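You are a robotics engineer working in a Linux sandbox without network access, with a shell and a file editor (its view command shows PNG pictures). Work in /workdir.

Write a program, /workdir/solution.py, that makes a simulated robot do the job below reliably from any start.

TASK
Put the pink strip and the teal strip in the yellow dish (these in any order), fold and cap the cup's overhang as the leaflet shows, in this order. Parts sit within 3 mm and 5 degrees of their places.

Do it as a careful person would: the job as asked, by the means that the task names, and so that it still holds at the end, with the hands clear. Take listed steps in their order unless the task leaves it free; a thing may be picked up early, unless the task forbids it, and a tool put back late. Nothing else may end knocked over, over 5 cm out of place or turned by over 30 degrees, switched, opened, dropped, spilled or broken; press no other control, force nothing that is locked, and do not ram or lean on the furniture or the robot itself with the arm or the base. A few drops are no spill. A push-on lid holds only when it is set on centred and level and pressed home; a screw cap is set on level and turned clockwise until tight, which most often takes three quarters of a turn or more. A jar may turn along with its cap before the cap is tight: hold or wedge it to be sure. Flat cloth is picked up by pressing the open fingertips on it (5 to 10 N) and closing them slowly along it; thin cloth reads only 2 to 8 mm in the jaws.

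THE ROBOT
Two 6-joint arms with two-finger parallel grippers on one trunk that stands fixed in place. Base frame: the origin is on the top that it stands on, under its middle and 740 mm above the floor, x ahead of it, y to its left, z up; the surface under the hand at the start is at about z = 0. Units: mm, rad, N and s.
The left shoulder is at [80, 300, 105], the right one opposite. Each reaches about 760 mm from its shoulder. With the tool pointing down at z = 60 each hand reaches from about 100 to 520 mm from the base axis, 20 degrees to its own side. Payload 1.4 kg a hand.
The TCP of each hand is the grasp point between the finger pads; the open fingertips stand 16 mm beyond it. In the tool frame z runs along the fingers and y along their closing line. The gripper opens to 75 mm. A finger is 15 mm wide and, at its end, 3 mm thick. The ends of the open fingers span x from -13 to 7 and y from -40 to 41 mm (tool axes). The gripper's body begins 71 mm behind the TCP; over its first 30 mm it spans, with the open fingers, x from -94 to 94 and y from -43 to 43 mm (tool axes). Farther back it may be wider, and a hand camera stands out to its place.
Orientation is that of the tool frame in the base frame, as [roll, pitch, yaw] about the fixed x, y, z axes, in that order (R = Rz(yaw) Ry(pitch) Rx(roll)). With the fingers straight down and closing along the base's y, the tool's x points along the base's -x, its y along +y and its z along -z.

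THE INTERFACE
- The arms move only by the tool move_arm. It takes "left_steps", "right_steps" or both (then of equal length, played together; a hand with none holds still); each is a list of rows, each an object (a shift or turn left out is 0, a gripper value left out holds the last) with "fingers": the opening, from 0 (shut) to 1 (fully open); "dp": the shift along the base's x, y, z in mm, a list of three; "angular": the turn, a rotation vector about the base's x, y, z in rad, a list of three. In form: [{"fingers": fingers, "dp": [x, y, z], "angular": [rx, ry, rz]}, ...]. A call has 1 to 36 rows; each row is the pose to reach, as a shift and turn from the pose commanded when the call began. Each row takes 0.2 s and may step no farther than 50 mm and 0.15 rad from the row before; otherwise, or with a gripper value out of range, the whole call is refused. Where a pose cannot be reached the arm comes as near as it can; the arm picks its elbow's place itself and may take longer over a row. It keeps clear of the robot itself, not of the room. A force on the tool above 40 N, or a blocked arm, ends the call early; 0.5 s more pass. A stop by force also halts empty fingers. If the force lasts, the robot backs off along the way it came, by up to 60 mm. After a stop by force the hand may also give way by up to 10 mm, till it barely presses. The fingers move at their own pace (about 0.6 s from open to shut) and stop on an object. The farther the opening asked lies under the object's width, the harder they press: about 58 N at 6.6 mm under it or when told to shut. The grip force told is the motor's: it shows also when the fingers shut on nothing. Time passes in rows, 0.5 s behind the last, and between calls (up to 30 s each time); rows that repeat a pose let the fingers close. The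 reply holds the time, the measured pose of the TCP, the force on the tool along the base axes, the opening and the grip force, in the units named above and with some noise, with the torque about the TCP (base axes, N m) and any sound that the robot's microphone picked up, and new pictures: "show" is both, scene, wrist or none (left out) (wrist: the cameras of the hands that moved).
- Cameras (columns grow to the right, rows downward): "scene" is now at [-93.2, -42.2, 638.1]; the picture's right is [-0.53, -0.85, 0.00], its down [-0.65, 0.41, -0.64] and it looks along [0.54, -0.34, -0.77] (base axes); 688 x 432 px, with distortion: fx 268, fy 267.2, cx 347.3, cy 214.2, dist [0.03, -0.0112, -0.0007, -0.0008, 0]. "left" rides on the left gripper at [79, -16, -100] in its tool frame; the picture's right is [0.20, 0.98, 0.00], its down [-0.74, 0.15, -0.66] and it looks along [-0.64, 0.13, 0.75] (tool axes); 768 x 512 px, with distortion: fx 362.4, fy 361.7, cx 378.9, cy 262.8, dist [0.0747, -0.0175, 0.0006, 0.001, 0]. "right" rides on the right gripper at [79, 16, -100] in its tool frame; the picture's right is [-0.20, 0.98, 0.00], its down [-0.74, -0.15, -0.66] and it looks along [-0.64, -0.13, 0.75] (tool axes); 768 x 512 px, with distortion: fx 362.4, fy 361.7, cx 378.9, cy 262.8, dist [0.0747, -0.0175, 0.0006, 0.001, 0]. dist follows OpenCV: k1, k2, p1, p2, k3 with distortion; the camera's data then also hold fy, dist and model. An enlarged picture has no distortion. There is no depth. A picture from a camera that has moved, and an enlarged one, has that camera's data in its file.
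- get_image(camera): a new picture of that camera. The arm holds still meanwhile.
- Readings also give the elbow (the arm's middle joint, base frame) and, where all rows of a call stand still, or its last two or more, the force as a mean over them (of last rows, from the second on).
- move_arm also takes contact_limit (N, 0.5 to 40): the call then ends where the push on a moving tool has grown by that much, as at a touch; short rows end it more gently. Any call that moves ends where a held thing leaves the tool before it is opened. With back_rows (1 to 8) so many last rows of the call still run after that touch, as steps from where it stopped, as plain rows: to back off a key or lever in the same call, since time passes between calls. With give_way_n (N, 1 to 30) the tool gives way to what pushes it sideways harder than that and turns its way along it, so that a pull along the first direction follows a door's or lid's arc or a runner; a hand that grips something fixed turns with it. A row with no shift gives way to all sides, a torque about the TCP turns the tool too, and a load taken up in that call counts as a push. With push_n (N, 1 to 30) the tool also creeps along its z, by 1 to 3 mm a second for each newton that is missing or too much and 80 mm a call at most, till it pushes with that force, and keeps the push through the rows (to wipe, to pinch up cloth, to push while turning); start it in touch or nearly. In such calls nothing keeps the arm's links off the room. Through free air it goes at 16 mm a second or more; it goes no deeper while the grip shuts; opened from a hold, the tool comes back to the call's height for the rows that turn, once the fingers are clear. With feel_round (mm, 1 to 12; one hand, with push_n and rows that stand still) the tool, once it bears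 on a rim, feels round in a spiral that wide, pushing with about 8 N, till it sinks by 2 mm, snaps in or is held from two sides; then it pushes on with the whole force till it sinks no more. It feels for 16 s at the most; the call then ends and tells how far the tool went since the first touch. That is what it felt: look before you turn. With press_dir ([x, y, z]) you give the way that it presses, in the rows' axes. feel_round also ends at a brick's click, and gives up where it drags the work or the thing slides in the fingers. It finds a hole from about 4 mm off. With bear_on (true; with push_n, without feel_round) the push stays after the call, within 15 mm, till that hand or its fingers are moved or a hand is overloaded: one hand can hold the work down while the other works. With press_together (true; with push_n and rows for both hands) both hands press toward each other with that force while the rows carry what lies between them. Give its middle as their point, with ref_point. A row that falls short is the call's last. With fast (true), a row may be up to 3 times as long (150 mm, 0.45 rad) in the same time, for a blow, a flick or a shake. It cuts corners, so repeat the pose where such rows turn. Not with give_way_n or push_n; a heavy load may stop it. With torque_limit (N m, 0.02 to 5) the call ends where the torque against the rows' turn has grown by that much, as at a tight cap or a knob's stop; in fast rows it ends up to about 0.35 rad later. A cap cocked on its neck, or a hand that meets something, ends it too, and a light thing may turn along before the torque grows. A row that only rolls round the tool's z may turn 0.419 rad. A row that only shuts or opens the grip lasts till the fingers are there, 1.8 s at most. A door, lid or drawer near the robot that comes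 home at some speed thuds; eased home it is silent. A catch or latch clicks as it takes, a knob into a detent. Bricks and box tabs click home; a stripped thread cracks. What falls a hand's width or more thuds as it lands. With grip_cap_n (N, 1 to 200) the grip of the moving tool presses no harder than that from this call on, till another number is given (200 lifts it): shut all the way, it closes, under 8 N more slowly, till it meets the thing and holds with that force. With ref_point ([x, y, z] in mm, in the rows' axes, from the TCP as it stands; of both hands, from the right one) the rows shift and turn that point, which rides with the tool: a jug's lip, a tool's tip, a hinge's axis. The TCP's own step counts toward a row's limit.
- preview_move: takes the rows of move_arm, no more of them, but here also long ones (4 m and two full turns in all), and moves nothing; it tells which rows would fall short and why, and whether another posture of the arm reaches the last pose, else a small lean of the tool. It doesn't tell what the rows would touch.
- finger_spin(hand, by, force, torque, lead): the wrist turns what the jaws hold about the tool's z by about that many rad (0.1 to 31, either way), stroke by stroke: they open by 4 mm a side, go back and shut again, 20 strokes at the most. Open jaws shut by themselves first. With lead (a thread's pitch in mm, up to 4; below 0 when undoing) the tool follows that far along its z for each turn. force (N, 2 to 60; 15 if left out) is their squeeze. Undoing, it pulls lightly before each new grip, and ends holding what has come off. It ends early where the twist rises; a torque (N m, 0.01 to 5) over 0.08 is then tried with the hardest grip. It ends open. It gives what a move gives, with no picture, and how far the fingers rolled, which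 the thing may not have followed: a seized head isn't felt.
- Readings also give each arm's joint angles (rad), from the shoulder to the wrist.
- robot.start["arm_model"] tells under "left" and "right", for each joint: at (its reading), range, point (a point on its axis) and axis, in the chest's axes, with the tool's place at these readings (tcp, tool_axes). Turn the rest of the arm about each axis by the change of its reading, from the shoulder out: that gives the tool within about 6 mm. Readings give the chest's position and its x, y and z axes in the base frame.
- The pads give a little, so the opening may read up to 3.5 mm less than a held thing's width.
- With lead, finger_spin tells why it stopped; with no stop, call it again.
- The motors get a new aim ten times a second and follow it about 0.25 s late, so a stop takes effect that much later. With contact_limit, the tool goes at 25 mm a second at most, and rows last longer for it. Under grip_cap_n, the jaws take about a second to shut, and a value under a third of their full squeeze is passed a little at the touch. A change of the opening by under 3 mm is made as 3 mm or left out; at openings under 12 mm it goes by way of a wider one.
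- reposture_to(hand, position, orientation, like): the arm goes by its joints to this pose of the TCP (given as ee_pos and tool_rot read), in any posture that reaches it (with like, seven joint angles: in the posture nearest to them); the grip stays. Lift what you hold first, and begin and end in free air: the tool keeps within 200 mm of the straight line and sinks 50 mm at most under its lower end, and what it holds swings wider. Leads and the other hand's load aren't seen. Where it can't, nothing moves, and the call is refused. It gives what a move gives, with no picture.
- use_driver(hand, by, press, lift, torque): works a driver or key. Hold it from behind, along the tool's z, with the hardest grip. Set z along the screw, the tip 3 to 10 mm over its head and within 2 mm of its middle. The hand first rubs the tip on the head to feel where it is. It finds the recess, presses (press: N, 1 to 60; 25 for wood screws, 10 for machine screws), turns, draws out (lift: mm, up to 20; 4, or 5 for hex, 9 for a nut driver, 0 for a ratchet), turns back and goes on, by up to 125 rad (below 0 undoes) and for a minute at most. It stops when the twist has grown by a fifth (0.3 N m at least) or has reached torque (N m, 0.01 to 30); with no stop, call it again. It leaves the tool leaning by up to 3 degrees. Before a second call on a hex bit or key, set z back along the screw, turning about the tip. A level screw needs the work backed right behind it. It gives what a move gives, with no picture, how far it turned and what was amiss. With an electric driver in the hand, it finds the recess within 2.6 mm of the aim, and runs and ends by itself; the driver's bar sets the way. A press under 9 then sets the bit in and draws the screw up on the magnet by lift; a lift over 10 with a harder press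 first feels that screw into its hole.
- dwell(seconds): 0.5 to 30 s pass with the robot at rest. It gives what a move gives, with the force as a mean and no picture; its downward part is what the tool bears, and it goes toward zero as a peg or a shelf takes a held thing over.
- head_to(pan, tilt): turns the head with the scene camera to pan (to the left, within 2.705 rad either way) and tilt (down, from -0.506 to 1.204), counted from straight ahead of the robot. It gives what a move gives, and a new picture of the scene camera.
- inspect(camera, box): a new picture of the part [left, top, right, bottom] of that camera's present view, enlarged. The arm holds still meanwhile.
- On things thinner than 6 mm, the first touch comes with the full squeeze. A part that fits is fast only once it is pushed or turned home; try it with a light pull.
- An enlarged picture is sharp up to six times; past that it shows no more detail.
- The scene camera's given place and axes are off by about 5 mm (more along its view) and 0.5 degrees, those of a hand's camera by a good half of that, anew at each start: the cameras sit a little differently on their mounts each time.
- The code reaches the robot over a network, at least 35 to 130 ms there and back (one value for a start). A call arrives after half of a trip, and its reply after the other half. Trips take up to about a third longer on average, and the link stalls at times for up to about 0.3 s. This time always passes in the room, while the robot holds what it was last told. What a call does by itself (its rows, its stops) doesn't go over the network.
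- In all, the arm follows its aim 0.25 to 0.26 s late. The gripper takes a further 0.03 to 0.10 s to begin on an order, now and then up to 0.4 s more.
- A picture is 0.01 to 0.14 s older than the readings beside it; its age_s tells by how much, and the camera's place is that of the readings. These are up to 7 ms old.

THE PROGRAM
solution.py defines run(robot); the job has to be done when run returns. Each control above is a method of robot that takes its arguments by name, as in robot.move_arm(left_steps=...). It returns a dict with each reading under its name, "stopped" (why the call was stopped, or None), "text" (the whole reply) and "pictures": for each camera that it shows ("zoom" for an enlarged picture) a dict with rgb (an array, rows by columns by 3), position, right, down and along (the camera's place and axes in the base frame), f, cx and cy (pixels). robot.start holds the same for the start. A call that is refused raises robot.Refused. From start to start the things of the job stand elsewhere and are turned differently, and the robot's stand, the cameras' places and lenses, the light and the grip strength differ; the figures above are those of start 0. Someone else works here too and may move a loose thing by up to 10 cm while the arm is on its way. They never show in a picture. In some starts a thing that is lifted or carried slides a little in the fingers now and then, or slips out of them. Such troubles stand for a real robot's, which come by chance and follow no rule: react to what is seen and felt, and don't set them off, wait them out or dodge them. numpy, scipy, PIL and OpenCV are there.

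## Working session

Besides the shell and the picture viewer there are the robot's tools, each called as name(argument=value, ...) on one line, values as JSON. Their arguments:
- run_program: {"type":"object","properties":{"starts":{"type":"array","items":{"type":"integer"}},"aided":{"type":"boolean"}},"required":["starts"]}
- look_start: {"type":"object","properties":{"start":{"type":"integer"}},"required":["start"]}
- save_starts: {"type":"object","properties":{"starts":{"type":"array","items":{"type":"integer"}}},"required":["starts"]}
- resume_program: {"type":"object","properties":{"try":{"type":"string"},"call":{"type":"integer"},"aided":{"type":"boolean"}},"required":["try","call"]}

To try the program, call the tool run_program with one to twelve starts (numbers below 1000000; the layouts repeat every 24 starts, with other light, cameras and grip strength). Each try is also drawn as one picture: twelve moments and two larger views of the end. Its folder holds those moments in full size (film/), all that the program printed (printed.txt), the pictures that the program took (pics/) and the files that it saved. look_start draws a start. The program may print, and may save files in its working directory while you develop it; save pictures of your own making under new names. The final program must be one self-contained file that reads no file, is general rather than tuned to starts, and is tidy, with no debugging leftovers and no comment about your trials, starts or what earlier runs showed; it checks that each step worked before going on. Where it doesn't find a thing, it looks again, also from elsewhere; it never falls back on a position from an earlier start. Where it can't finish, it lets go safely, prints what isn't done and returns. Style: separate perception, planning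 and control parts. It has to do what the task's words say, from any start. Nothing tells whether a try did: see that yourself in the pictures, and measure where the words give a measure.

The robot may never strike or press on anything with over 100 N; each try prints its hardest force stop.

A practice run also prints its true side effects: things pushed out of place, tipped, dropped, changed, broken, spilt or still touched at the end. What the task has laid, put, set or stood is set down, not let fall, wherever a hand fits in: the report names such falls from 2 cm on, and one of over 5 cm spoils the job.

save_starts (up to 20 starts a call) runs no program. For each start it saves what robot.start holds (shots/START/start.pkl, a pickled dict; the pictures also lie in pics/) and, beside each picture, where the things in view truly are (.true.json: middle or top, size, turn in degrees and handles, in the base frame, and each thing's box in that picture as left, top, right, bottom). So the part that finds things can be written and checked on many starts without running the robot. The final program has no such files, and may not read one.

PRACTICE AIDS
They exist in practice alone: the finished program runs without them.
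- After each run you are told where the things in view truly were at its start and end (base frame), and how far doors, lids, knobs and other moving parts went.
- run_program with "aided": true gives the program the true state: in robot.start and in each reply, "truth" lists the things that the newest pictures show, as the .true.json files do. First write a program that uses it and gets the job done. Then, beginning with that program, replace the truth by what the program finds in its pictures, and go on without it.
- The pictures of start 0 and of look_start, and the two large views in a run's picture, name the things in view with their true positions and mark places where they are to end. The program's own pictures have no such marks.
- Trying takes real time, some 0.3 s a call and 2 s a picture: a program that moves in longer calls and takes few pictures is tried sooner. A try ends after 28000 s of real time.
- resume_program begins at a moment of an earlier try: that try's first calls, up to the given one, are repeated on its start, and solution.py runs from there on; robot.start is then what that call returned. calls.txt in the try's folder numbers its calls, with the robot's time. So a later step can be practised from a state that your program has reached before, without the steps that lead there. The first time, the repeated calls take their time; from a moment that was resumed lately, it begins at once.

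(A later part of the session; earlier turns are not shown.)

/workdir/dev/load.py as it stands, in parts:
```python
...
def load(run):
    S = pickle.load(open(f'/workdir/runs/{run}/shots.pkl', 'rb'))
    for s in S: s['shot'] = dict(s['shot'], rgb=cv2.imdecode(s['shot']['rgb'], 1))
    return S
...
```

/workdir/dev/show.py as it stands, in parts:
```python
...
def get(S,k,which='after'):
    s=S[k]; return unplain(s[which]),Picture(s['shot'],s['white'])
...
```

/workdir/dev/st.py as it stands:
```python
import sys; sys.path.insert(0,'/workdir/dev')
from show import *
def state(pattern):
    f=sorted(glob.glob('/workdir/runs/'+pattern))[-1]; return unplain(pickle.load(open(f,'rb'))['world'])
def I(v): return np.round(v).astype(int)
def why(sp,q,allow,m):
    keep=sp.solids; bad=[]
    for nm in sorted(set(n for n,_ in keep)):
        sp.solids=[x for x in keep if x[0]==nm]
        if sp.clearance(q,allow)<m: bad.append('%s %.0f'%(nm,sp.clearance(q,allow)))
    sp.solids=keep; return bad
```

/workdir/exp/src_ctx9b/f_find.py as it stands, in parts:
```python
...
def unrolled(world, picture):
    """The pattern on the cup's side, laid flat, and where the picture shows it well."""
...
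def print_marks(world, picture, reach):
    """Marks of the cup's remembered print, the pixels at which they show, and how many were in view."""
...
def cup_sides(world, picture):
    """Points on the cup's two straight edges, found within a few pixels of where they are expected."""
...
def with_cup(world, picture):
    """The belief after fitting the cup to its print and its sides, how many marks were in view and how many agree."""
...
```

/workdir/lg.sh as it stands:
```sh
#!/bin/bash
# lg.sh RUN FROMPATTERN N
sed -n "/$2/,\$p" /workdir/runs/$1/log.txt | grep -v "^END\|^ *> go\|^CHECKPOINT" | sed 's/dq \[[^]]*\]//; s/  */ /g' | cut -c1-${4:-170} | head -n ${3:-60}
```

run_program(starts=[99,104,105,107,108,109,111,113,114,115], aided=false)

```text
start 99: the program ran to its end; ended at 321 s after 137 calls; force stops 0; side effects: none; picture: runs/046_start99/film.png
truly, at the start (base frame, mm): pink strip middle [226.0, -212.0, 84.0], turned -3.0 degrees; dish top [749.0, -147.0, 12.0], turned -23.0 degrees; teal strip middle [232.0, -180.0, 82.0], turned -169.0 degrees; purple cup peg middle [471.0, -140.0, 91.0], turned 114.0 degrees; slim cup middle [223.0, -199.0, 50.0], turned -86.0 degrees; gold foot cap middle [749.0, -289.0, 14.0], turned -146.0 degrees; fifth vinyl tab middle [311.0, -203.0, 73.0], turned to -4.0 degrees (shut 90.0, open 0.0); fourth vinyl tab middle [310.0, -184.0, 73.0], turned to -4.0 degrees (shut 90.0, open 0.0); eighth vinyl tab middle [311.0, -203.0, 27.0], turned to -4.0 degrees (shut 90.0, open 0.0); leaflet middle [391.0, 144.0, 133.0], turned 14.0 degrees; first vinyl tab middle [310.0, -184.0, 27.0], turned to -4.0 degrees (shut 90.0, open 0.0); wooden cup rest middle [228.0, -199.0, 23.0], turned 4.0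 degrees; small pine board middle [731.0, -189.0, 4.0], turned -23.0 degrees; yellow dish middle [749.0, -147.0, 23.0], turned -23.0 degrees
truly, at the end (base frame, mm): pink strip middle [723.0, -184.0, 15.0], turned -36.0 degrees; dish top [749.0, -147.0, 12.0], turned -23.0 degrees; teal strip middle [740.0, -128.0, 15.0], turned 116.0 degrees; purple cup peg middle [471.0, -140.0, 91.0], turned 114.0 degrees; slim cup middle [471.0, -140.0, 113.0], turned -67.0 degrees; gold foot cap middle [471.0, -140.0, 195.0], turned -138.0 degrees; leaflet middle [391.0, 144.0, 133.0], turned 14.0 degrees; wooden cup rest middle [228.0, -200.0, 23.0], turned 4.0 degrees; small pine board middle [731.0, -189.0, 4.0], turned -23.0 degrees; yellow dish middle [749.0, -147.0, 23.0], turned -23.0 degrees
truly, parts that move: fifth vinyl tab turns from 90 (shut) to 0 (open) degrees: -4 at the start, -4 to 90 on the way, 90 at the end; fourth vinyl tab turns from 90 (shut) to 0 (open) degrees: -4 at the start, -4 to 90 on the way, 90 at the end; eighth vinyl tab turns from 90 (shut) to 0 (open) degrees: -4 at the start, -4 to 90 on the way, 90 at the end; first vinyl tab turns from 90 (shut) to 0 (open) degrees: -4 at the start, -4 to 90 on the way, 90 at the end; third vinyl tab turns from 90 (shut) to 0 (open) degrees: -4 at the start, -4 to 90 on the way, 90 at the end; sixth vinyl tab turns from 90 (shut) to 0 (open) degrees: -4 at the start, -4 to 90 on the way, 90 at the end; seventh vinyl tab turns from 90 (shut) to 0 (open) degrees: -4 at the start, -4 to 90 on the way, 90 at the end; second vinyl tab turns from 90 (shut) to 0 (open) degrees: -4 at the start, -4 to 90 on the way, 90 at the end
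done

start 104: the program ran to its end; ended at 383 s after 164 calls; force stops 0; side effects: none; picture: runs/046_start104/film.png
truly, at the start (base frame, mm): pink strip middle [291.0, -223.0, 84.0], turned 8.0 degrees; dish top [773.0, -134.0, 12.0], turned -2.0 degrees; teal strip middle [290.0, -191.0, 82.0], turned -159.0 degrees; purple cup peg middle [526.0, -152.0, 91.0], turned -42.0 degrees; slim cup middle [285.0, -211.0, 50.0], turned -75.0 degrees; gold foot cap middle [804.0, -261.0, 14.0], turned -18.0 degrees; sixth vinyl tab middle [376.0, -211.0, 60.0], turned to -4.0 degrees (shut 90.0, open 0.0); fifth vinyl tab middle [372.0, -198.0, 73.0], turned to -4.0 degrees (shut 90.0, open 0.0); seventh vinyl tab middle [376.0, -211.0, 41.0], turned to -4.0 degrees (shut 90.0, open 0.0); fourth vinyl tab middle [367.0, -179.0, 73.0], turned to -4.0 degrees (shut 90.0, open 0.0); third vinyl tab middle [364.0, -166.0, 60.0], turned to -4.0 degrees (shut 90.0, open 0.0); leaflet middle [437.0, 141.0, 133.0], turned -3.0 degrees; wooden cup rest middle [290.0, -209.0, 23.0], turned 15.0 degrees; small pine board middle [771.0, -180.0, 4.0], turned -2.0 degrees; yellow dish middle [773.0, -134.0, 23.0], turned -2.0 degrees
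truly, at the end (base frame, mm): pink strip middle [753.0, -130.0, 23.0], turned 44.0 degrees; dish top [773.0, -134.0, 12.0], turned -2.0 degrees; teal strip middle [731.0, -131.0, 24.0], turned 125.0 degrees; purple cup peg middle [526.0, -152.0, 91.0], turned -42.0 degrees; slim cup middle [527.0, -152.0, 113.0], turned -66.0 degrees; gold foot cap middle [527.0, -152.0, 195.0], turned -5.0 degrees; leaflet middle [437.0, 141.0, 133.0], turned -3.0 degrees; yellow dish middle [773.0, -134.0, 23.0], turned -2.0 degrees; wooden cup rest middle [290.0, -210.0, 23.0], turned 15.0 degrees; small pine board middle [771.0, -180.0, 4.0], turned -2.0 degrees
truly, parts that move: sixth vinyl tab turns from 90 (shut) to 0 (open) degrees: -4 at the start, -4 to 90 on the way, 90 at the end; fifth vinyl tab turns from 90 (shut) to 0 (open) degrees: -4 at the start, -4 to 90 on the way, 90 at the end; seventh vinyl tab turns from 90 (shut) to 0 (open) degrees: -4 at the start, -4 to 90 on the way, 90 at the end; fourth vinyl tab turns from 90 (shut) to 0 (open) degrees: -4 at the start, -4 to 90 on the way, 90 at the end; third vinyl tab turns from 90 (shut) to 0 (open) degrees: -4 at the start, -4 to 90 on the way, 89.9 at the end; second vinyl tab turns from 90 (shut) to 0 (open) degrees: -4 at the start, -4 to 90 on the way, 90 at the end; eighth vinyl tab turns from 90 (shut) to 0 (open) degrees: -4 at the start, -4 to 90 on the way, 90 at the end; first vinyl tab turns from 90 (shut) to 0 (open) degrees: -4 at the start, -4 to 90 on the way, 90 at the end
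done

start 105: the program ran to its end; ended at 375 s after 162 calls; force stops 0; side effects: none; picture: runs/046_start105/film.png
truly, at the start (base frame, mm): pink strip middle [217.0, -169.0, 84.0], turned -8.0 degrees; dish top [742.0, -128.0, 12.0], turned -5.0 degrees; teal strip middle [226.0, -138.0, 82.0], turned -175.0 degrees; purple cup peg middle [477.0, -128.0, 91.0], turned -64.0 degrees; slim cup middle [215.0, -156.0, 50.0], turned -91.0 degrees; gold foot cap middle [804.0, -291.0, 14.0], turned -38.0 degrees; fifth vinyl tab middle [302.0, -167.0, 73.0], turned to -4.0 degrees (shut 90.0, open 0.0); fourth vinyl tab middle [303.0, -148.0, 73.0], turned to -4.0 degrees (shut 90.0, open 0.0); eighth vinyl tab middle [302.0, -167.0, 27.0], turned to -4.0 degrees (shut 90.0, open 0.0); first vinyl tab middle [303.0, -148.0, 27.0], turned to -4.0 degrees (shut 90.0, open 0.0); leaflet middle [530.0, 131.0, 133.0], turned -1.0 degrees; wooden cup rest middle [220.0, -156.0, 23.0], turned -1.0 degrees; small pine board middle [738.0, -174.0, 4.0], turned -5.0 degrees; yellow dish middle [742.0, -128.0, 23.0], turned -5.0 degrees
truly, at the end (base frame, mm): pink strip middle [727.0, -142.0, 15.0], turned -38.0 degrees; dish top [742.0, -128.0, 12.0], turned -5.0 degrees; teal strip middle [707.0, -128.0, 26.0], turned 126.0 degrees; purple cup peg middle [477.0, -128.0, 91.0], turned -64.0 degrees; slim cup middle [478.0, -128.0, 113.0], turned -64.0 degrees; gold foot cap middle [478.0, -128.0, 195.0], turned -26.0 degrees; leaflet middle [530.0, 131.0, 133.0], turned -1.0 degrees; yellow dish middle [742.0, -128.0, 23.0], turned -5.0 degrees; wooden cup rest middle [220.0, -156.0, 23.0], turned -1.0 degrees; small pine board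 middle [738.0, -174.0, 4.0], turned -5.0 degrees
truly, parts that move: fifth vinyl tab turns from 90 (shut) to 0 (open) degrees: -4 at the start, -4 to 90 on the way, 90 at the end; fourth vinyl tab turns from 90 (shut) to 0 (open) degrees: -4 at the start, -4 to 90 on the way, 90 at the end; eighth vinyl tab turns from 90 (shut) to 0 (open) degrees: -4 at the start, -4 to 90 on the way, 90 at the end; first vinyl tab turns from 90 (shut) to 0 (open) degrees: -4 at the start, -4 to 90 on the way, 90 at the end; sixth vinyl tab turns from 90 (shut) to 0 (open) degrees: -4 at the start, -4 to 90 on the way, 90 at the end; third vinyl tab turns from 90 (shut) to 0 (open) degrees: -4 at the start, -4 to 90 on the way, 90 at the end; seventh vinyl tab turns from 90 (shut) to 0 (open) degrees: -4 at the start, -4 to 90 on the way, 90 at the end; second vinyl tab turns from 90 (shut) to 0 (open) degrees: -4 at the start, -4 to 90 on the way, 90 at the end
done

start 107: the program ran to its end; ended at 331 s after 139 calls; force stops 0; side effects: none; picture: runs/046_start107/film.png
truly, at the start (base frame, mm): pink strip middle [274.0, -215.0, 84.0], turned 4.0 degrees; dish top [786.0, -144.0, 12.0], turned -16.0 degrees; teal strip middle [276.0, -183.0, 82.0], turned -163.0 degrees; purple cup peg middle [528.0, -108.0, 91.0], turned 95.0 degrees; slim cup middle [269.0, -203.0, 50.0], turned -80.0 degrees; gold foot cap middle [761.0, -284.0, 14.0], turned -89.0 degrees; sixth vinyl tab middle [360.0, -210.0, 60.0], turned to -4.0 degrees (shut 90.0, open 0.0); fifth vinyl tab middle [357.0, -197.0, 73.0], turned to -4.0 degrees (shut 90.0, open 0.0); seventh vinyl tab middle [360.0, -210.0, 41.0], turned to -4.0 degrees (shut 90.0, open 0.0);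 fourth vinyl tab middle [354.0, -178.0, 73.0], turned to -4.0 degrees (shut 90.0, open 0.0); third vinyl tab middle [351.0, -164.0, 60.0], turned to -4.0 degrees (shut 90.0, open 0.0); wooden cup rest middle [275.0, -202.0, 23.0], turned 10.0 degrees; leaflet middle [516.0, 140.0, 133.0], turned -14.0 degrees; small pine board middle [773.0, -188.0, 4.0], turned -16.0 degrees; yellow dish middle [786.0, -144.0, 23.0], turned -16.0 degrees
truly, at the end (base frame, mm): pink strip middle [788.0, -138.0, 15.0], turned -45.0 degrees; dish top [786.0, -144.0, 12.0], turned -16.0 degrees; teal strip middle [750.0, -131.0, 23.0], turned 116.0 degrees; purple cup peg middle [528.0, -108.0, 91.0], turned 95.0 degrees; slim cup middle [529.0, -108.0, 113.0], turned -67.0 degrees; gold foot cap middle [529.0, -108.0, 196.0], turned -70.0 degrees; leaflet middle [516.0, 140.0, 133.0], turned -14.0 degrees; yellow dish middle [786.0, -144.0, 23.0], turned -16.0 degrees; small pine board middle [773.0, -188.0, 4.0], turned -16.0 degrees; wooden cup rest middle [275.0, -202.0, 23.0], turned 11.0 degrees
truly, parts that move: sixth vinyl tab turns from 90 (shut) to 0 (open) degrees: -4 at the start, -4 to 90 on the way, 90 at the end; fifth vinyl tab turns from 90 (shut) to 0 (open) degrees: -4 at the start, -4 to 90 on the way, 90 at the end; seventh vinyl tab turns from 90 (shut) to 0 (open) degrees: -4 at the start, -4 to 90 on the way, 90 at the end; fourth vinyl tab turns from 90 (shut) to 0 (open) degrees: -4 at the start, -4 to 90 on the way, 90 at the end; third vinyl tab turns from 90 (shut) to 0 (open) degrees: -4 at the start, -4 to 90 on the way, 90 at the end; second vinyl tab turns from 90 (shut) to 0 (open) degrees: -4 at the start, -4 to 90 on the way, 90 at the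 end; first vinyl tab turns from 90 (shut) to 0 (open) degrees: -4 at the start, -4 to 90 on the way, 90 at the end; eighth vinyl tab turns from 90 (shut) to 0 (open) degrees: -4 at the start, -4 to 90 on the way, 90 at the end
done

start 108: the program ran to its end; ended at 349 s after 151 calls; force stops 0; side effects: af cap is still touched; picture: runs/046_start108/film.png
truly, at the start (base frame, mm): pink strip middle [266.0, -208.0, 84.0], turned -20.0 degrees; dish top [675.0, -120.0, 12.0], turned 12.0 degrees; teal strip middle [281.0, -179.0, 82.0], turned 174.0 degrees; purple cup peg middle [475.0, -161.0, 91.0], turned -93.0 degrees; slim cup middle [267.0, -195.0, 50.0], turned -103.0 degrees; gold foot cap middle [755.0, -275.0, 14.0], turned 90.0 degrees; fifth vinyl tab middle [350.0, -224.0, 73.0], turned to -4.0 degrees (shut 90.0, open 0.0); sixth vinyl tab middle [347.0, -237.0, 60.0], turned to -4.0 degrees (shut 90.0, open 0.0); fourth vinyl tab middle [354.0, -205.0, 73.0], turned to -4.0 degrees (shut 90.0, open 0.0); seventh vinyl tab middle [347.0, -237.0, 41.0], turned to -4.0 degrees (shut 90.0, open 0.0); third vinyl tab middle [357.0, -192.0, 60.0], turned to -4.0 degrees (shut 90.0, open 0.0); eighth vinyl tab middle [350.0, -224.0, 27.0], turned to -4.0 degrees (shut 90.0, open 0.0); second vinyl tab middle [357.0, -192.0, 41.0], turned to -4.0 degrees (shut 90.0, open 0.0); wooden cup rest middle [272.0, -196.0, 23.0], turned -13.0 degrees; leaflet middle [585.0, 144.0, 133.0], turned -15.0 degrees; small pine board middle [684.0, -165.0, 4.0], turned 12.0 degrees
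truly, at the end (base frame, mm): pink strip middle [682.0, -129.0, 15.0], turned -29.0 degrees; dish top [675.0, -120.0, 12.0], turned 12.0 degrees; teal strip middle [657.0, -122.0, 26.0], turned 47.0 degrees; purple cup peg middle [475.0, -161.0, 91.0], turned -93.0 degrees; slim cup middle [476.0, -160.0, 113.0], turned -71.0 degrees; gold foot cap middle [473.0, -160.0, 223.0], turned 156.0 degrees; fourth vinyl tab middle [455.0, -159.0, 196.0], turned to 90.0 degrees (shut 90.0, open 0.0); fifth vinyl tab middle [460.0, -174.0, 196.0], turned to 90.0 degrees (shut 90.0, open 0.0); third vinyl tab middle [462.0, -145.0, 196.0], turned to 90.0 degrees (shut 90.0, open 0.0); sixth vinyl tab middle [474.0, -180.0, 196.0], turned to 90.0 degrees (shut 90.0, open 0.0); second vinyl tab middle [477.0, -140.0, 196.0], turned to 90.0 degrees (shut 90.0, open 0.0); seventh vinyl tab middle [489.0, -175.0, 196.0], turned to 90.0 degrees (shut 90.0, open 0.0); first vinyl tab middle [491.0, -147.0, 196.0], turned to 90.0 degrees (shut 90.0, open 0.0); eighth vinyl tab middle [496.0, -162.0, 196.0], turned to 90.0 degrees (shut 90.0, open 0.0); leaflet middle [585.0, 144.0, 133.0], turned -15.0 degrees; wooden cup rest middle [272.0, -196.0, 23.0], turned -13.0 degrees
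truly, parts that move: fifth vinyl tab turns from 90 (shut) to 0 (open) degrees: -4 at the start, -4 to 90 on the way, 90 at the end; sixth vinyl tab turns from 90 (shut) to 0 (open) degrees: -4 at the start, -4 to 90 on the way, 90 at the end; fourth vinyl tab turns from 90 (shut) to 0 (open) degrees: -4 at the start, -4 to 90 on the way, 90 at the end; seventh vinyl tab turns from 90 (shut) to 0 (open) degrees: -4 at the start, -4 to 90 on the way, 90 at the end; third vinyl tab turns from 90 (shut) to 0 (open) degrees: -4 at the start, -4 to 90 on the way, 90 at the end; eighth vinyl tab turns from 90 (shut) to 0 (open) degrees: -4 at the start, -4 to 90 on the way, 90 at the end; second vinyl tab turns from 90 (shut) to 0 (open) degrees: -4 at the start, -4 to 90 on the way, 90 at the end; first vinyl tab turns from 90 (shut) to 0 (open) degrees: -4 at the start, -4 to 90 on the way, 90 at the end
Not done: the cap could not be put in its place

start 109: the program ran to its end; ended at 321 s after 136 calls; force stops 0; side effects: none; picture: runs/046_start109/film.png
truly, at the start (base frame, mm): pink strip middle [249.0, -161.0, 84.0], turned -13.0 degrees; dish top [722.0, -145.0, 12.0], turned -4.0 degrees; teal strip middle [260.0, -131.0, 82.0], turned -180.0 degrees; purple cup peg middle [488.0, -66.0, 91.0], turned 22.0 degrees; slim cup middle [248.0, -148.0, 50.0], turned -96.0 degrees; gold foot cap middle [764.0, -277.0, 14.0], turned 22.0 degrees; fifth vinyl tab middle [334.0, -167.0, 73.0], turned to -4.0 degrees (shut 90.0, open 0.0); fourth vinyl tab middle [336.0, -147.0, 73.0], turned to -4.0 degrees (shut 90.0, open 0.0); wooden cup rest middle [253.0, -148.0, 23.0], turned -6.0 degrees; leaflet middle [585.0, 150.0, 133.0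], turned -4.0 degrees; small pine board middle [719.0, -191.0, 4.0], turned -4.0 degrees; yellow dish middle [722.0, -145.0, 23.0], turned -4.0 degrees
truly, at the end (base frame, mm): pink strip middle [726.0, -143.0, 15.0], turned -30.0 degrees; dish top [722.0, -145.0, 12.0], turned -4.0 degrees; teal strip middle [695.0, -139.0, 25.0], turned 128.0 degrees; purple cup peg middle [488.0, -66.0, 91.0], turned 22.0 degrees; slim cup middle [489.0, -66.0, 113.0], turned -63.0 degrees; gold foot cap middle [489.0, -66.0, 195.0], turned 49.0 degrees; leaflet middle [585.0, 150.0, 133.0], turned -4.0 degrees; yellow dish middle [722.0, -145.0, 23.0], turned -4.0 degrees; wooden cup rest middle [253.0, -149.0, 23.0], turned -6.0 degrees; small pine board middle [719.0, -191.0, 4.0], turned -4.0 degrees
truly, parts that move: fifth vinyl tab turns from 90 (shut) to 0 (open) degrees: -4 at the start, -4 to 90 on the way, 90 at the end; fourth vinyl tab turns from 90 (shut) to 0 (open) degrees: -4 at the start, -4 to 90 on the way, 90 at the end; sixth vinyl tab turns from 90 (shut) to 0 (open) degrees: -4 at the start, -4 to 90 on the way, 90 at the end; third vinyl tab turns from 90 (shut) to 0 (open) degrees: -4 at the start, -4 to 90 on the way, 90 at the end; seventh vinyl tab turns from 90 (shut) to 0 (open) degrees: -4 at the start, -4 to 90 on the way, 90 at the end; second vinyl tab turns from 90 (shut) to 0 (open) degrees: -4 at the start, -4 to 90 on the way, 90 at the end; first vinyl tab turns from 90 (shut) to 0 (open) degrees: -4 at the start, -4 to 90 on the way, 90 at the end; eighth vinyl tab turns from 90 (shut) to 0 (open) degrees: -4 at the start, -4 to 90 on the way, 90 at the end
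done

start 111: the program ran to its end; ended at 311 s after 132 calls; force stops 0; side effects: none; picture: runs/046_start111/film.png
truly, at the start (base frame, mm): pink strip middle [250.0, -209.0, 84.0], turned -42.0 degrees; purple cup peg middle [481.0, -155.0, 91.0], turned -150.0 degrees; slim cup middle [256.0, -197.0, 50.0], turned -125.0 degrees; gold foot cap middle [633.0, -270.0, 13.0], turned 82.0 degrees; fifth vinyl tab middle [322.0, -256.0, 73.0], turned to -4.0 degrees (shut 90.0, open 0.0); sixth vinyl tab middle [314.0, -267.0, 60.0], turned to -4.0 degrees (shut 90.0, open 0.0); leaflet middle [428.0, 162.0, 133.0], turned 10.0 degrees; wooden cup rest middle [260.0, -200.0, 23.0], turned -35.0 degrees; small pine board middle [722.0, -160.0, 4.0], turned -10.0 degrees; yellow dish middle [730.0, -114.0, 23.0], turned -10.0 degrees
truly, at the end (base frame, mm): pink strip middle [728.0, -127.0, 15.0], turned -45.0 degrees; dish top [730.0, -114.0, 12.0], turned -10.0 degrees; teal strip middle [708.0, -112.0, 25.0], turned 127.0 degrees; purple cup peg middle [481.0, -155.0, 91.0], turned -150.0 degrees; slim cup middle [482.0, -155.0, 113.0], turned -70.0 degrees; gold foot cap middle [482.0, -154.0, 196.0], turned 67.0 degrees; leaflet middle [428.0, 162.0, 133.0], turned 10.0 degrees; wooden cup rest middle [260.0, -200.0, 23.0], turned -35.0 degrees; small pine board middle [722.0, -160.0, 4.0], turned -10.0 degrees; yellow dish middle [730.0, -114.0, 23.0], turned -10.0 degrees
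truly, parts that move: fifth vinyl tab turns from 90 (shut) to 0 (open) degrees: -4 at the start, -4 to 90 on the way, 90 at the end; sixth vinyl tab turns from 90 (shut) to 0 (open) degrees: -4 at the start, -4 to 90 on the way, 90 at the end; fourth vinyl tab turns from 90 (shut) to 0 (open) degrees: -4 at the start, -4 to 90 on the way, 90 at the end; third vinyl tab turns from 90 (shut) to 0 (open) degrees: -4 at the start, -4 to 90 on the way, 90 at the end; seventh vinyl tab turns from 90 (shut) to 0 (open) degrees: -4 at the start, -4 to 90 on the way, 90 at the end; eighth vinyl tab turns from 90 (shut) to 0 (open) degrees: -4 at the start, -4 to 90 on the way, 90 at the end; second vinyl tab turns from 90 (shut) to 0 (open) degrees: -4 at the start, -4 to 90 on the way, 90 at the end; first vinyl tab turns from 90 (shut) to 0 (open) degrees: -4 at the start, -4 to 90 on the way, 90 at the end
done

start 113: the program ran to its end; ended at 607 s after 279 calls; force stops 0; side effects: none; picture: runs/046_start113/film.png
truly, at the start (base frame, mm): pink strip middle [214.0, -159.0, 84.0], turned -33.0 degrees; dish top [686.0, -109.0, 12.0], turned 1.0 degrees; teal strip middle [234.0, -135.0, 82.0], turned 161.0 degrees; purple cup peg middle [478.0, -127.0, 91.0], turned -56.0 degrees; slim cup middle [217.0, -146.0, 50.0], turned -116.0 degrees; gold foot cap middle [780.0, -254.0, 13.0], turned 178.0 degrees; fifth vinyl tab middle [292.0, -193.0, 73.0], turned to -4.0 degrees (shut 90.0, open 0.0); fourth vinyl tab middle [300.0, -176.0, 73.0], turned to -4.0 degrees (shut 90.0, open 0.0); leaflet middle [464.0, 115.0, 133.0], turned -2.0 degrees; wooden cup rest middle [222.0, -149.0, 23.0], turned -26.0 degrees; small pine board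 middle [687.0, -155.0, 4.0], turned 1.0 degrees; yellow dish middle [686.0, -109.0, 23.0], turned 1.0 degrees
truly, at the end (base frame, mm): dish top [697.0, -106.0, 12.0], turned 4.0 degrees; teal strip middle [692.0, -109.0, 27.0], turned 45.0 degrees; purple cup peg middle [478.0, -127.0, 91.0], turned -56.0 degrees; slim cup middle [479.0, -127.0, 113.0], turned -68.0 degrees; gold foot cap middle [706.0, -310.0, 6.0], turned -130.0 degrees; small pine board middle [700.0, -152.0, 4.0], turned 4.0 degrees; yellow dish middle [697.0, -106.0, 23.0], turned 4.0 degrees; leaflet middle [464.0, 115.0, 133.0], turned -2.0 degrees; sixth vinyl tab middle [479.0, -147.0, 196.0], turned to 90.0 degrees (shut 90.0, open 0.0); first vinyl tab middle [494.0, -113.0, 196.0], turned to 90.0 degrees (shut 90.0, open 0.0); fifth vinyl tab middle [464.0, -141.0, 196.0], turned to 90.0 degrees (shut 90.0, open 0.0); second vinyl tab middle [479.0, -107.0, 196.0], turned to 90.0 degrees (shut 90.0, open 0.0); fourth vinyl tab middle [459.0, -127.0, 196.0], turned to 90.0 degrees (shut 90.0, open 0.0); third vinyl tab middle [465.0, -112.0, 196.0], turned to 90.0 degrees (shut 90.0, open 0.0)
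truly, parts that move: fifth vinyl tab turns from 90 (shut) to 0 (open) degrees: -4 at the start, -4 to 90 on the way, 90 at the end; fourth vinyl tab turns from 90 (shut) to 0 (open) degrees: -4 at the start, -4 to 90 on the way, 90 at the end; third vinyl tab turns from 90 (shut) to 0 (open) degrees: -4 at the start, -4 to 90 on the way, 90 at the end; sixth vinyl tab turns from 90 (shut) to 0 (open) degrees: -4 at the start, -4.8 to 90 on the way, 90 at the end; seventh vinyl tab turns from 90 (shut) to 0 (open) degrees: -4 at the start, -7.8 to 90 on the way, 90 at the end; first vinyl tab turns from 90 (shut) to 0 (open) degrees: -4 at the start, -4 to 90 on the way, 90 at the end; eighth vinyl tab turns from 90 (shut) to 0 (open) degrees: -4 at the start, -4 to 90 on the way, 90 at the end; second vinyl tab turns from 90 (shut) to 0 (open) degrees: -4 at the start, -4 to 90 on the way, 90 at the end
Not done: the cap could not be put in its place

start 114: the program ran to its end; ended at 292 s after 138 calls; force stops 0; side effects: af cap is still touched; picture: runs/046_start114/film.png
truly, at the start (base frame, mm): pink strip middle [240.0, -224.0, 84.0], turned -15.0 degrees; dish top [660.0, -110.0, 12.0], turned 98.0 degrees; teal strip middle [252.0, -194.0, 82.0], turned 178.0 degrees; purple cup peg middle [474.0, -175.0, 91.0], turned -46.0 degrees; slim cup middle [239.0, -210.0, 50.0], turned -98.0 degrees; gold foot cap middle [606.0, -292.0, 11.0], turned 98.0 degrees; wooden cup rest middle [244.0, -211.0, 23.0], turned -8.0 degrees; leaflet middle [535.0, 121.0, 133.0], turned 1.0 degrees; yellow dish middle [660.0, -110.0, 23.0], turned 98.0 degrees; small pine board middle [690.0, -162.0, 4.0], turned 0.0 degrees
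truly, at the end (base frame, mm): pink strip middle [635.0, -119.0, 15.0], turned -75.0 degrees; dish top [660.0, -110.0, 12.0], turned 98.0 degrees; teal strip middle [677.0, -109.0, 22.0], turned 101.0 degrees; purple cup peg middle [474.0, -175.0, 91.0], turned -46.0 degrees; slim cup middle [475.0, -175.0, 113.0], turned -73.0 degrees; gold foot cap middle [475.0, -174.0, 219.0], turned 96.0 degrees; fourth vinyl tab middle [455.0, -173.0, 196.0], turned to 90.0 degrees (shut 90.0, open 0.0); fifth vinyl tab middle [459.0, -188.0, 196.0], turned to 90.0 degrees (shut 90.0, open 0.0); third vinyl tab middle [462.0, -159.0, 196.0], turned to 90.0 degrees (shut 90.0, open 0.0); sixth vinyl tab middle [473.0, -195.0, 196.0], turned to 90.0 degrees (shut 90.0, open 0.0); second vinyl tab middle [477.0, -155.0, 196.0], turned to 90.0 degrees (shut 90.0, open 0.0); seventh vinyl tab middle [488.0, -191.0, 196.0], turned to 90.0 degrees (shut 90.0, open 0.0); first vinyl tab middle [491.0, -162.0, 196.0], turned to 90.0 degrees (shut 90.0, open 0.0); eighth vinyl tab middle [495.0, -177.0, 196.0], turned to 90.0 degrees (shut 90.0, open 0.0); leaflet middle [535.0, 121.0, 133.0], turned 1.0 degrees; yellow dish middle [660.0, -110.0, 23.0], turned 98.0 degrees
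truly, parts that move: fourth vinyl tab turns from 90 (shut) to 0 (open) degrees: -4 at the start, -4 to 90 on the way, 90 at the end; fifth vinyl tab turns from 90 (shut) to 0 (open) degrees: -4 at the start, -4 to 90 on the way, 90 at the end; third vinyl tab turns from 90 (shut) to 0 (open) degrees: -4 at the start, -4 to 90 on the way, 90 at the end; sixth vinyl tab turns from 90 (shut) to 0 (open) degrees: -4 at the start, -4 to 90 on the way, 90 at the end; seventh vinyl tab turns from 90 (shut) to 0 (open) degrees: -4 at the start, -4 to 90 on the way, 90 at the end; second vinyl tab turns from 90 (shut) to 0 (open) degrees: -4 at the start, -4 to 90 on the way, 90 at the end; first vinyl tab turns from 90 (shut) to 0 (open) degrees: -4 at the start, -4 to 90 on the way, 90 at the end; eighth vinyl tab turns from 90 (shut) to 0 (open) degrees: -4 at the start, -4 to 90 on the way, 90 at the end
Not done: the cap could not be put in its place

start 115: the program ran to its end; ended at 331 s after 141 calls; force stops 0; side effects: none; picture: runs/046_start115/film.png
truly, at the start (base frame, mm): pink strip middle [267.0, -177.0, 84.0], turned -4.0 degrees; dish top [721.0, -108.0, 12.0], turned -14.0 degrees; teal strip middle [273.0, -145.0, 82.0], turned -171.0 degrees; purple cup peg middle [478.0, -124.0, 91.0], turned 175.0 degrees; slim cup middle [264.0, -164.0, 50.0], turned -87.0 degrees; gold foot cap middle [746.0, -239.0, 14.0], turned 7.0 degrees; sixth vinyl tab middle [352.0, -183.0, 60.0], turned to -4.0 degrees (shut 90.0, open 0.0); fifth vinyl tab middle [352.0, -169.0, 73.0], turned to -4.0 degrees (shut 90.0, open 0.0); leaflet middle [444.0, 157.0, 133.0], turned 16.0 degrees; fourth vinyl tab middle [351.0, -150.0, 73.0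], turned to -4.0 degrees (shut 90.0, open 0.0); eighth vinyl tab middle [352.0, -169.0, 27.0], turned to -4.0 degrees (shut 90.0, open 0.0); first vinyl tab middle [351.0, -150.0, 27.0], turned to -4.0 degrees (shut 90.0, open 0.0); wooden cup rest middle [269.0, -164.0, 23.0], turned 3.0 degrees; small pine board middle [710.0, -152.0, 4.0], turned -14.0 degrees; yellow dish middle [721.0, -108.0, 23.0], turned -14.0 degrees
truly, at the end (base frame, mm): pink strip middle [714.0, -126.0, 15.0], turned -42.0 degrees; dish top [721.0, -108.0, 12.0], turned -14.0 degrees; teal strip middle [696.0, -103.0, 27.0], turned 126.0 degrees; purple cup peg middle [478.0, -124.0, 91.0], turned 175.0 degrees; slim cup middle [479.0, -124.0, 113.0], turned -67.0 degrees; gold foot cap middle [479.0, -124.0, 195.0], turned 21.0 degrees; leaflet middle [444.0, 157.0, 133.0], turned 16.0 degrees; wooden cup rest middle [269.0, -164.0, 23.0], turned 3.0 degrees; yellow dish middle [721.0, -108.0, 23.0], turned -14.0 degrees; small pine board middle [710.0, -152.0, 4.0], turned -14.0 degrees
truly, parts that move: sixth vinyl tab turns from 90 (shut) to 0 (open) degrees: -4 at the start, -4 to 90 on the way, 90 at the end; fifth vinyl tab turns from 90 (shut) to 0 (open) degrees: -4 at the start, -4 to 90 on the way, 89.7 at the end; fourth vinyl tab turns from 90 (shut) to 0 (open) degrees: -4 at the start, -4 to 90 on the way, 89.8 at the end; eighth vinyl tab turns from 90 (shut) to 0 (open) degrees: -4 at the start, -4 to 90 on the way, 90 at the end; first vinyl tab turns from 90 (shut) to 0 (open) degrees: -4 at the start, -4 to 90 on the way, 90 at the end; third vinyl tab turns from 90 (shut) to 0 (open) degrees: -4 at the start, -4 to 90 on the way, 90 at the end; seventh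 vinyl tab turns from 90 (shut) to 0 (open) degrees: -4 at the start, -4 to 90 on the way, 90 at the end; second vinyl tab turns from 90 (shut) to 0 (open) degrees: -4 at the start, -4 to 90 on the way, 90 at the end
done
```

```bash
cd /workdir && ./lg.sh 046_start114 "pick_cap" 48 140; echo ------; ./lg.sh 046_start108 "pick_cap" 30 140
```

```text
 > pick_cap cap
 > examine cap 240
 #102 t246 r29 p [ 578.1 -267.4 123. ] w 0.0/45 F [ 9. -0. 2.] off [0.3 0. 0.1] 
 pic 40 #103 cap(4.4,0.7) 
 > take cap 72.0 25
 > reach cap 72.0
 #104 t254 r30 p [ 571.7 -308.6 39.2] w 71.7/0 F [ 2. 0. -0.] off [-0.9 -0.1 -2.3] 
 pic 41 #105 cap(2.5,1.0) dish(4.8,0.8) 
 #106 t255 r2 p [ 572.6 -310.1 40.8] w 71.7/0 F [-2. 0. 0.] off [ 0.5 0.2 -0.5] 
 pic 42 #107 cap(0.7,0.4) dish(1.2,0.3) 
 #108 t257 r5 p [ 587.1 -303.3 27.6] w 71.7/0 F [-3. 0. 0.] off [-0.4 -0.2 -0.1] 
 pic 43 #109 cap(1.6,0.2) dish(1.9,0.3) 
 #110 t259 r5 p [ 599.7 -294.6 16.2] w 71.7/0 F [-3. -1. -0.] off [-0.7 0.1 -0.4] 
 pic 44 #111 cap(0.4,0.3) dish(1.2,0.4) 
 #112 t262 r4 p [ 600.2 -294.8 16.2] w 58.3/22 F [ 0. -0. 2.] off [-0.2 -0.1 -0.4] 
 #113 t263 r6 p [ 605.3 -295. 53.8] w 58.3/22 F [ 7. -2. -1.] off [-0.6 0.3 -1.4] 
 pic 45 #114 cap(0.9,3.5) dish(1.6,0.2) 
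 > put_cap cap
 #115 t270 r23 p [ 471.3 -178.4 227.8] w 58.3/22 F [-2. -1. -2.] off [-0.3 -0.2 -0.1] 
 pic 46 #116 cap(0.2,0.1) 
 < put_cap False
 > put_cap cap
 #117 t272 r4 p [ 470.5 -177.9 225.9] w 58.3/22 F [ 1. -1. 1.] off [-0.7 -0.2 -0.2] 
 pic 47 #118 cap(0.1,0.0) 
 < put_cap False
 > put_cap cap
 #119 t274 r4 p [ 470.2 -177.4 224.4] w 58.3/22 F [2. 0. 1.] off [-1.2 -0.1 -1.5] 
 pic 48 #120 cap(0.1,0.0) 
 < put_cap False
 > put_cap cap
 #121 t276 r4 p [ 470.3 -177.5 224.3] w 58.3/21 F [-0. -0. -1.] off [-1.2 -0.2 -1.4] 
 pic 49 #122 cap(0.1,0.0) 
 < put_cap False
 > put_cap cap
 #123 t278 r4 p [ 470.3 -177.5 224.3] w 58.3/22 F [ 0. -0. -0.] off [-1.4 -0.1 -1.3] 
 pic 50 #124 cap(0.0,0.0) 
 < put_cap False
 > put_cap cap
 #125 t280 r4 p [ 470.3 -177.5 224.3] w 58.3/22 F [-0. -0. -0.] off [-1.7 -0.3 -1.2] 
 pic 51 #126 cap(0.0,0.0) 
 < put_cap False
 > put_cap cap
 #127 t282 r4 p [ 471.4 -177.6 224.7] w 58.3/22 F [-2. -1. -2.] off [-0.8 -0.4 -0.7] 
 pic 52 #128 cap(0.0,0.0) 
 < put_cap False
 > put_cap cap
 #129 t284 r4 p [ 470.8 -177.6 223.5] w 58.3/22 F [2. 0. 2.] off [-1.5 0.1 -1.8] 
 pic 53 #130 cap(0.0,0.0) 
------
 > pick_cap cap
 > examine cap 240
 #112 t286 r31 p [ 662.4 -281.8 122.2] w 0.0/41 F [ 8. -0. 2.] off [0.3 0.3 1.3] 
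 pic 42 #113 cap(3.0,0.7) 
 > take cap 72.0 25
 > reach cap 72.0
 #114 t294 r33 p [ 681.2 -327.8 46.9] w 72.2/0 F [ 3. -0. 1.] off [-0.4 -0.2 -0.4] 
 pic 43 #115 cap(4.0,7.1) 
 > back_off 40
 #116 t297 r5 p [ 654.8 -347.4 67.8] w 72.2/0 F [ 4. -1. -0.] off [ 0.8 -0.6 -1.8] 
 < reach False
 < take False
 < pick_cap False
 > pick_cap cap
 > examine cap 240
 #117 t302 r20 p [ 658.8 -331. 114.8] w 72.2/0 F [-4. 0. -2.] off [ 0.4 -0.7 0.1] 
 pic 44 #118 cap(1.1,0.5) dish(4.4,0.5) 
 > take cap 72.0 25
 > reach cap 72.0
 #119 t309 r29 p [ 683. -296.7 52.6] w 72.2/0 F [-12. 0. -0.] off [ 0.5 -0.3 -0.3] 
 pic 45 #120 cap(4.1,0.9) 
 #121 t311 r2 p [ 682.5 -295.8 50.4] w 72.2/0 F [1. 0. 0.] off [ 0.1 0.1 -0.1] 
 pic 46 #122 cap(2.0,0.2) 
 #123 t313 r5 p [ 699.4 -298. 36.7] w 72.2/0 F [-7. 1. -0.] off [ 1.2 -0. 0.6] 
 pic 47 #124 cap(0.8,0.1) 
 #125 t315 r5 p [ 711.7 -302.8 24.2] w 72.2/0 F [ 9. 0. -0.] off [ 0.5 -0.3 0.5] 
 pic 48 #126 cap(0.7,0.2) 
 #127 t318 r4 p [ 711.9 -303.3 23.1] w 58.9/26 F [5. 1. 1.] off [ 0.7 -0.8 -0.6] 
 #128 t320 r6 p [ 715. -303.2 60.2] w 58.9/26 F [-2. 1. -1.] off [-0.4 -0. -1.9] 
 pic 49 #129 cap(1.9,3.3) 
```

```bash
cd /workdir && ./lg.sh 046_start113 "rake_cap" 75 150 | sed 's/ t[0-9]* r/ r/'
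```

```text
 > rake_cap
 > examine cap 280
 #88 r36 p [ 679.4 -270.1 177.5] w 53.6/51 F [-9. -1. -4.] off [-4.9 1. -9.2] 
 #89 r5 p [ 713.5 -271. 184.6] w 53.6/50 F [-6. -1. -2.] off [ -4.6 0.4 -10.8] 
 pic 37 #90 cup(0.3,1.0) cap(4.4,0.9) 
 #91 r25 p [ 804.8 -255.7 209.4] w 53.6/51 F [ 3. 1. -1.] off [ -1.1 -0.6 -12.2] 
 #92 r2 p [ 802.9 -252.3 207.3] w 53.6/50 F [ 8. 1. -2.] off [ -0.7 -0.7 -16.7] 
 #93 r2 p [ 802.1 -252.5 212.9] w 53.6/51 F [12. 1. -2.] off [ -0.3 -1.4 -15.2] 
 #94 r36 p [ 724.2 -253.8 211.1] w 53.6/51 F [-1. 0. -4.] off [ -1.1 0. -14.5] 
 #95 r1 p [ 724.2 -253.8 211.2] w 53.6/51 F [-0. -0. -3.] off [ -1.1 0. -14.4] 
 > examine cap 280
 #96 r25 p [ 693.9 -271. 209.9] w 53.6/51 F [ 5. 1. -1.] off [-3.7 0.2 -9.9] 
 pic 38 #97 dish(4.5,0.4) cup(1.0,1.0) MISSED {'cap'}
 > search cap
 #98 r12 p [ 545.1 -256. 308.5] w 53.6/51 F [3. 1. 1.] off [ 0.4 1. -6.5] 
 pic 39 #99 dish(4.8,1.0) cup(1.0,0.9) cap(64.2,9.0) 
 #100 r11 p [ 655.3 -295. 211. ] w 53.6/51 F [-4. -2. -3.] off [-0.1 1.7 -4.7] 
 pic 40 #101 cup(0.6,1.1) cap(5.1,0.4) 
 > examine cap 280
 #102 r5 p [ 671.7 -292.8 187.9] w 53.6/51 F [ 3. 1. -1.] off [-0.2 1.4 -6.3] 
 pic 41 #103 cup(0.4,0.6) cap(1.9,0.3) 
 #104 r24 p [ 787.1 -308.6 198.8] w 53.6/51 F [-7. 0. -3.] off [-2.1 -0.5 -9.3] 
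 #105 r2 p [ 787.7 -305.8 202.2] w 53.6/51 F [ 8. -0. -0.] off [ -3.2 -0.8 -13.3] 
 #106 r2 p [ 789.1 -304.5 207.7] w 53.6/51 F [-2. -0. -2.] off [ -3. -0.2 -11.9] 
 #107 r29 p [ 754.8 -305.8 208. ] w 53.6/52 F [-7. 0. -4.] off [ -1.9 -0.3 -10.7] 
 > examine cap 280
 #108 r25 p [ 695.2 -324.6 209.3] w 53.6/51 F [-6. -2. -4.] off [-3.6 1. -7.5] 
 pic 42 #109 cup(1.8,2.3) cap(9.5,18.8) 
 #110 r17 p [ 479.8 -171.1 340.6] w 53.6/51 F [ 2. 0. -0.] off [-2.5 1.1 -7.9] 
 pic 43 #111 peg(2.8,0.5) cup(0.2,0.6) 
 #112 r22 p [ 470.1 -132.3 360. ] w 53.6/51 F [-0. 1. -2.] off [-3.7 -0.4 -9.3] 
 pic 44 #113 cup(3.4,3.0) 
 #114 r2 p [ 470.3 -130. 359.8] w 53.6/52 F [4. 1. 2.] off [ -3.2 -1.1 -10.3] 
 #115 r2 p [ 470.2 -128.3 361.1] w 53.6/51 F [ 0. -1. -2.] off [-3.2 -0.4 -9.8] 
 #116 r25 p [ 473.5 -126.4 187.3] w 53.6/52 F [-3. -1. -0.] off [-0.3 1.3 11.9] | stopped in row 24 (right hand): the force on the tool changed b
 pic 45 #117 
 #118 r4 p [ 473.7 -128. 186. ] w 74.9/0 F [-2. 0. 1.] off [ 0.2 -1.6 -1.3] 
 > back_off 70
 #119 r7 p [ 412.2 -156.5 200.1] w 74.9/0 F [2. 0. 1.] off [ 0.7 -1.7 -1. ] 
 pic 46 #120 cup(3.1,1.0) 
> fold_tabs
 #121 r23 p [ 462.2 -134.2 257. ] w 0.0/40 F [-1. -1. 0.] off [-0. -1.1 -0.6] 
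 > fold_tab 0.39269908169872414 0
 #122 r4 p [ 451.4 -155.3 239.4] w 0.0/39 F [3. 0. 1.] off [ 0.2 -1.3 -2.5] 
 pic 47 #123 dish(5.1,0.6) cup(2.6,0.5) cap(7.5,10.3) 
 #124 r25 p [ 465. -140.9 241.1] w 0.0/39 F [-3. -2. -3.] off [ 0.6 -1.4 -0.5] | heard: click
 > fold_tab 1.9634954084936207 0
 #125 r5 p [ 504.7 -153.3 241.7] w 0.0/40 F [-7. -2. -6.] off [ 0.3 -1.4 -0.5] 
 pic 48 #126 dish(3.7,0.5) cap(4.3,2.8) 
 #127 r25 p [ 490. -138.9 239.1] w 0.0/39 F [-4. -2. -3.] off [ 0.2 -1.2 -1. ] | heard: click
 > fold_tab 3.5342917352885173 0
 #128 r5 p [502.4 -96.5 240. ] w 0.0/39 F [-6. -4. -5.] off [ 0.2 0.3 -1.3] 
 pic 49 #129 cap(3.2,2.5) 
 #130 r25 p [ 488. -111.9 236.5] w 0.0/39 F [-3. -2. -3.] off [ 0.7 -0.1 -1.3] 
 < fold_tab False
 > fold_tab 5.105088062083414 0
 #131 r5 p [ 447.9 -101.7 236. ] w 0.0/39 F [3. 2. 3.] off [ 0.3 -2.8 -3.4] 
 pic 50 #132 dish(3.1,0.6) cup(3.4,0.5) cap(2.9,1.0) 
 #133 r26 p [ 461.6 -115.2 241.8] w 0.0/40 F [-3. -1. -2.] off [ 0.9 -0.4 -1.1] | heard: click
 > fold_tab 1.1780972450961724 0
 #134 r6 p [ 477. -166.4 240.7] w 0.0/39 F [1. 1. 0.] off [ 0.5 -1.9 -1.9] 
 pic 51 #135 dish(3.5,0.5) cup(1.8,0.5) cap(4.1,0.9) 
 #136 r25 p [ 476.6 -144.8 241.9] w 0.0/39 F [-3. -1. -2.] off [ 0.5 -1. 0.2] | heard: click
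 > fold_tab 2.748893571891069 0
 #137 r5 p [ 514.4 -125.4 242.3] w 0.0/39 F [-4. -2. -4.] off [ 1.2 -1.6 -0.5] 
 pic 52 #138 dish(2.6,0.4) cap(3.5,0.8) 
 #139 r25 p [ 493.4 -125.5 241.3] w 0.0/39 F [-3. -1. -2.] off [ 0.8 -1.6 0.4] | heard: click
 > fold_tab 4.319689898685966 0
 #140 r5 p [474.5 -87.3 240.6] w 0.0/40 F [-3. -2. -2.] off [ 1.5 -1. -1. ] 
 pic 53 #141 cup(1.6,0.3) cap(2.4,0.7) 
 #142 r25 p [ 473.8 -108.8 241.8] w 0.0/39 F [-3. -2. -3.] off [ 0.2 -0.6 -0.7] | heard: click
 > fold_tab 5.8904862254808625 0
 #143 r5 p [ 437.2 -129.7 239.4] w 0.0/39 F [ 0. 0. -0.] off [-0. -2. -2.5] 
 pic 54 #144 dish(3.1,0.5) cup(1.7,0.4) cap(3.9,0.6) 
 #145 r24 p [ 459. -129.5 241.8] w 0.0/40 F [-2. -1. -2.] off [ 0.2 -1.5 -0.6] | heard: click
```

```bash
cd /workdir && export PYTHONPATH=$PYTHONPATH:dev && cat dev/v.py dev/show.py | cut -c1-220 | head -50; python3 dev/v.py 3 046_start113:37 046_start113:38 046_start113:41 046_start113:42 046_start114:46 046_start108:50
```

```text
from st import *
ims=[]
for a in sys.argv[2:]:
    run,k=a.split(':'); S=load(run); kk=int(k.rstrip('br'))
    im=S[kk]['shot']['rgb'].copy() if k.endswith('r') or 'after' not in S[kk] else draw(*get(S,kk,'before' if k.endswith('b') else 'after'))
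    cv2.putText(im,a,(8,30),0,1,(255,255,0),2); ims.append(im)
cols=int(sys.argv[1]); sheet('s.png',ims,cols,min(768,1500//cols))
import sys; sys.path.insert(0,'/workdir/dev')
from pe import *
def unplain(d):
    w = object.__new__(World); w.__dict__.update(d, frames={k: (a, Pose(p, R)) for k, (a, p, R) in d['frames'].items()}, reading=Pose(*d['reading'])); w.cov = w.cov[:60, :60].copy(); return w
def get(S,k,which='after'):
    s=S[k]; return unplain(s[which]),Picture(s['shot'],s['white'])
if __name__=='__main__':
    # show.py RUN cols k...   (k: index, 'b' suffix = before, 'r' = raw)
    S=load(sys.argv[1]); cols=int(sys.argv[2]); ims=[]
    for a in sys.argv[3:]:
        k=int(a.rstrip('br'))
        if 'after' not in S[k] or a.endswith('r'): im=S[k]['shot']['rgb'].copy()
        else: im=draw(*get(S,k,'before' if a.endswith('b') else 'after'))
        cv2.putText(im,a,(8,30),0,1,(255,255,0),2); ims.append(im)
    sheet('s.png',ims,cols,min(768,1600//cols))
```

View /workdir/view/s.png

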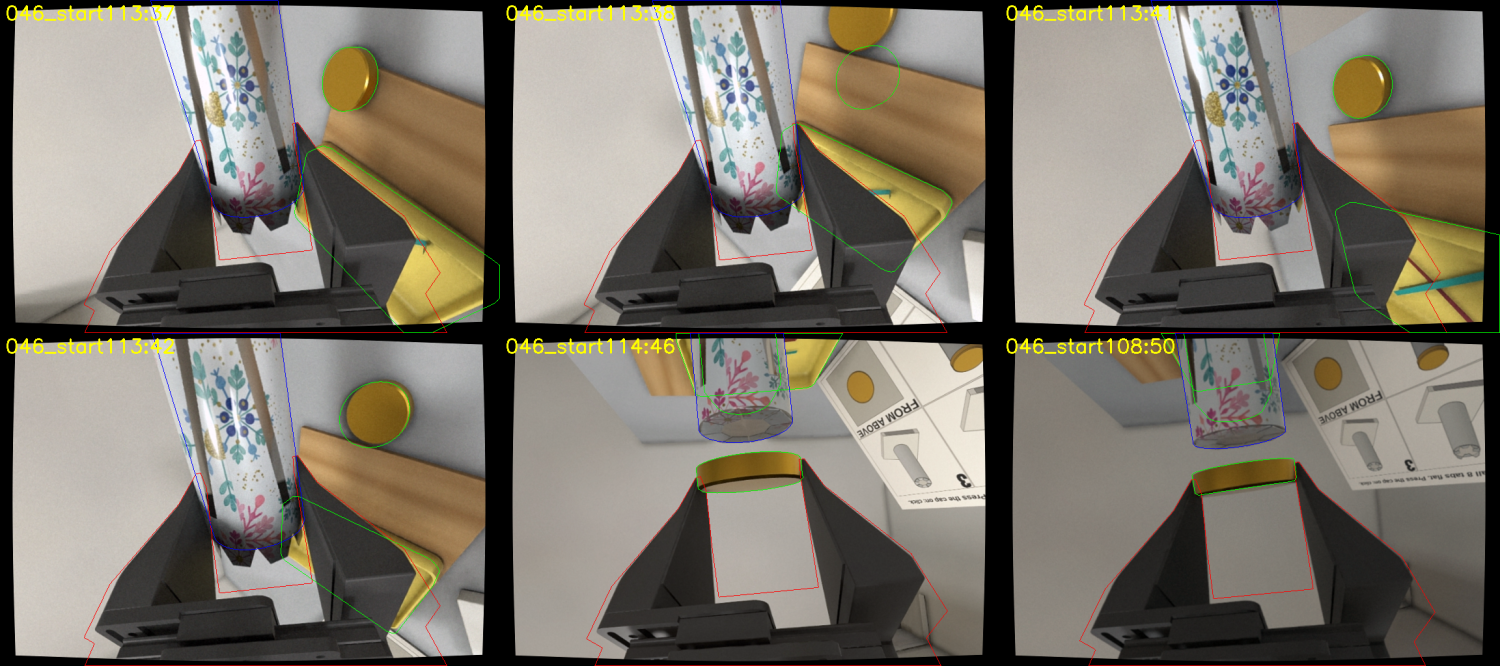

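```bash
cd /workdir && export PYTHONPATH=$PYTHONPATH:dev && cat > exp/t_print.py <<'E'
from st import *
ims=[]
for a in sys.argv[1:]:
    run,k=a.split(':'); S=load(run); w,p=get(S,int(k),'after')
    cur,shown=unrolled(w,p); pat,known=w.cup_print
    m,px,tried=print_marks(w,p,36); print(a,'tried',tried,'marks',len(m),'shown %.2f known %.2f both %.2f'%(shown.mean(),known.mean(),(shown&known).mean()), with_cup(w,p)[1:], 'sides',len(cup_sides(w,p)))
    ims+=[(np.clip(x*1.2+0.5,0,1)*255*mk[...,None]).astype(np.uint8) for x,mk in ((pat,known),(cur,shown))]
cv2.imwrite('/workdir/view/s.png',np.hstack(ims)[::-1,:,::-1])
E
grep -A3 "put_cap cap" runs/046_start1{05,11,15}/log.txt | grep pic | cut -c1-120; python3 exp/t_print.py 046_start114:46 046_start108:50 046_start111:44
```

```text
runs/046_start105/log.txt-    pic 49 #129 dish(2.4,0.2) cap(0.1,0.1) cup(1.7,0.4) 
runs/046_start105/log.txt-    pic 58 #151 dish(1.4,0.2) cap(0.2,0.1) cup(0.6,0.1) 
runs/046_start111/log.txt-    pic 47 #121 cap(0.1,0.0) cup(2.6,0.3) 
runs/046_start115/log.txt-    pic 49 #128 cap(0.0,0.0) cup(2.0,0.4) Traceback (most recent call last):
  File "/workdir/exp/t_print.py", line 5, in <module>
    cur,shown=unrolled(w,p); pat,known=w.cup_print
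                             ^^^^^^^^^
TypeError: cannot unpack non-iterable NoneType object
```

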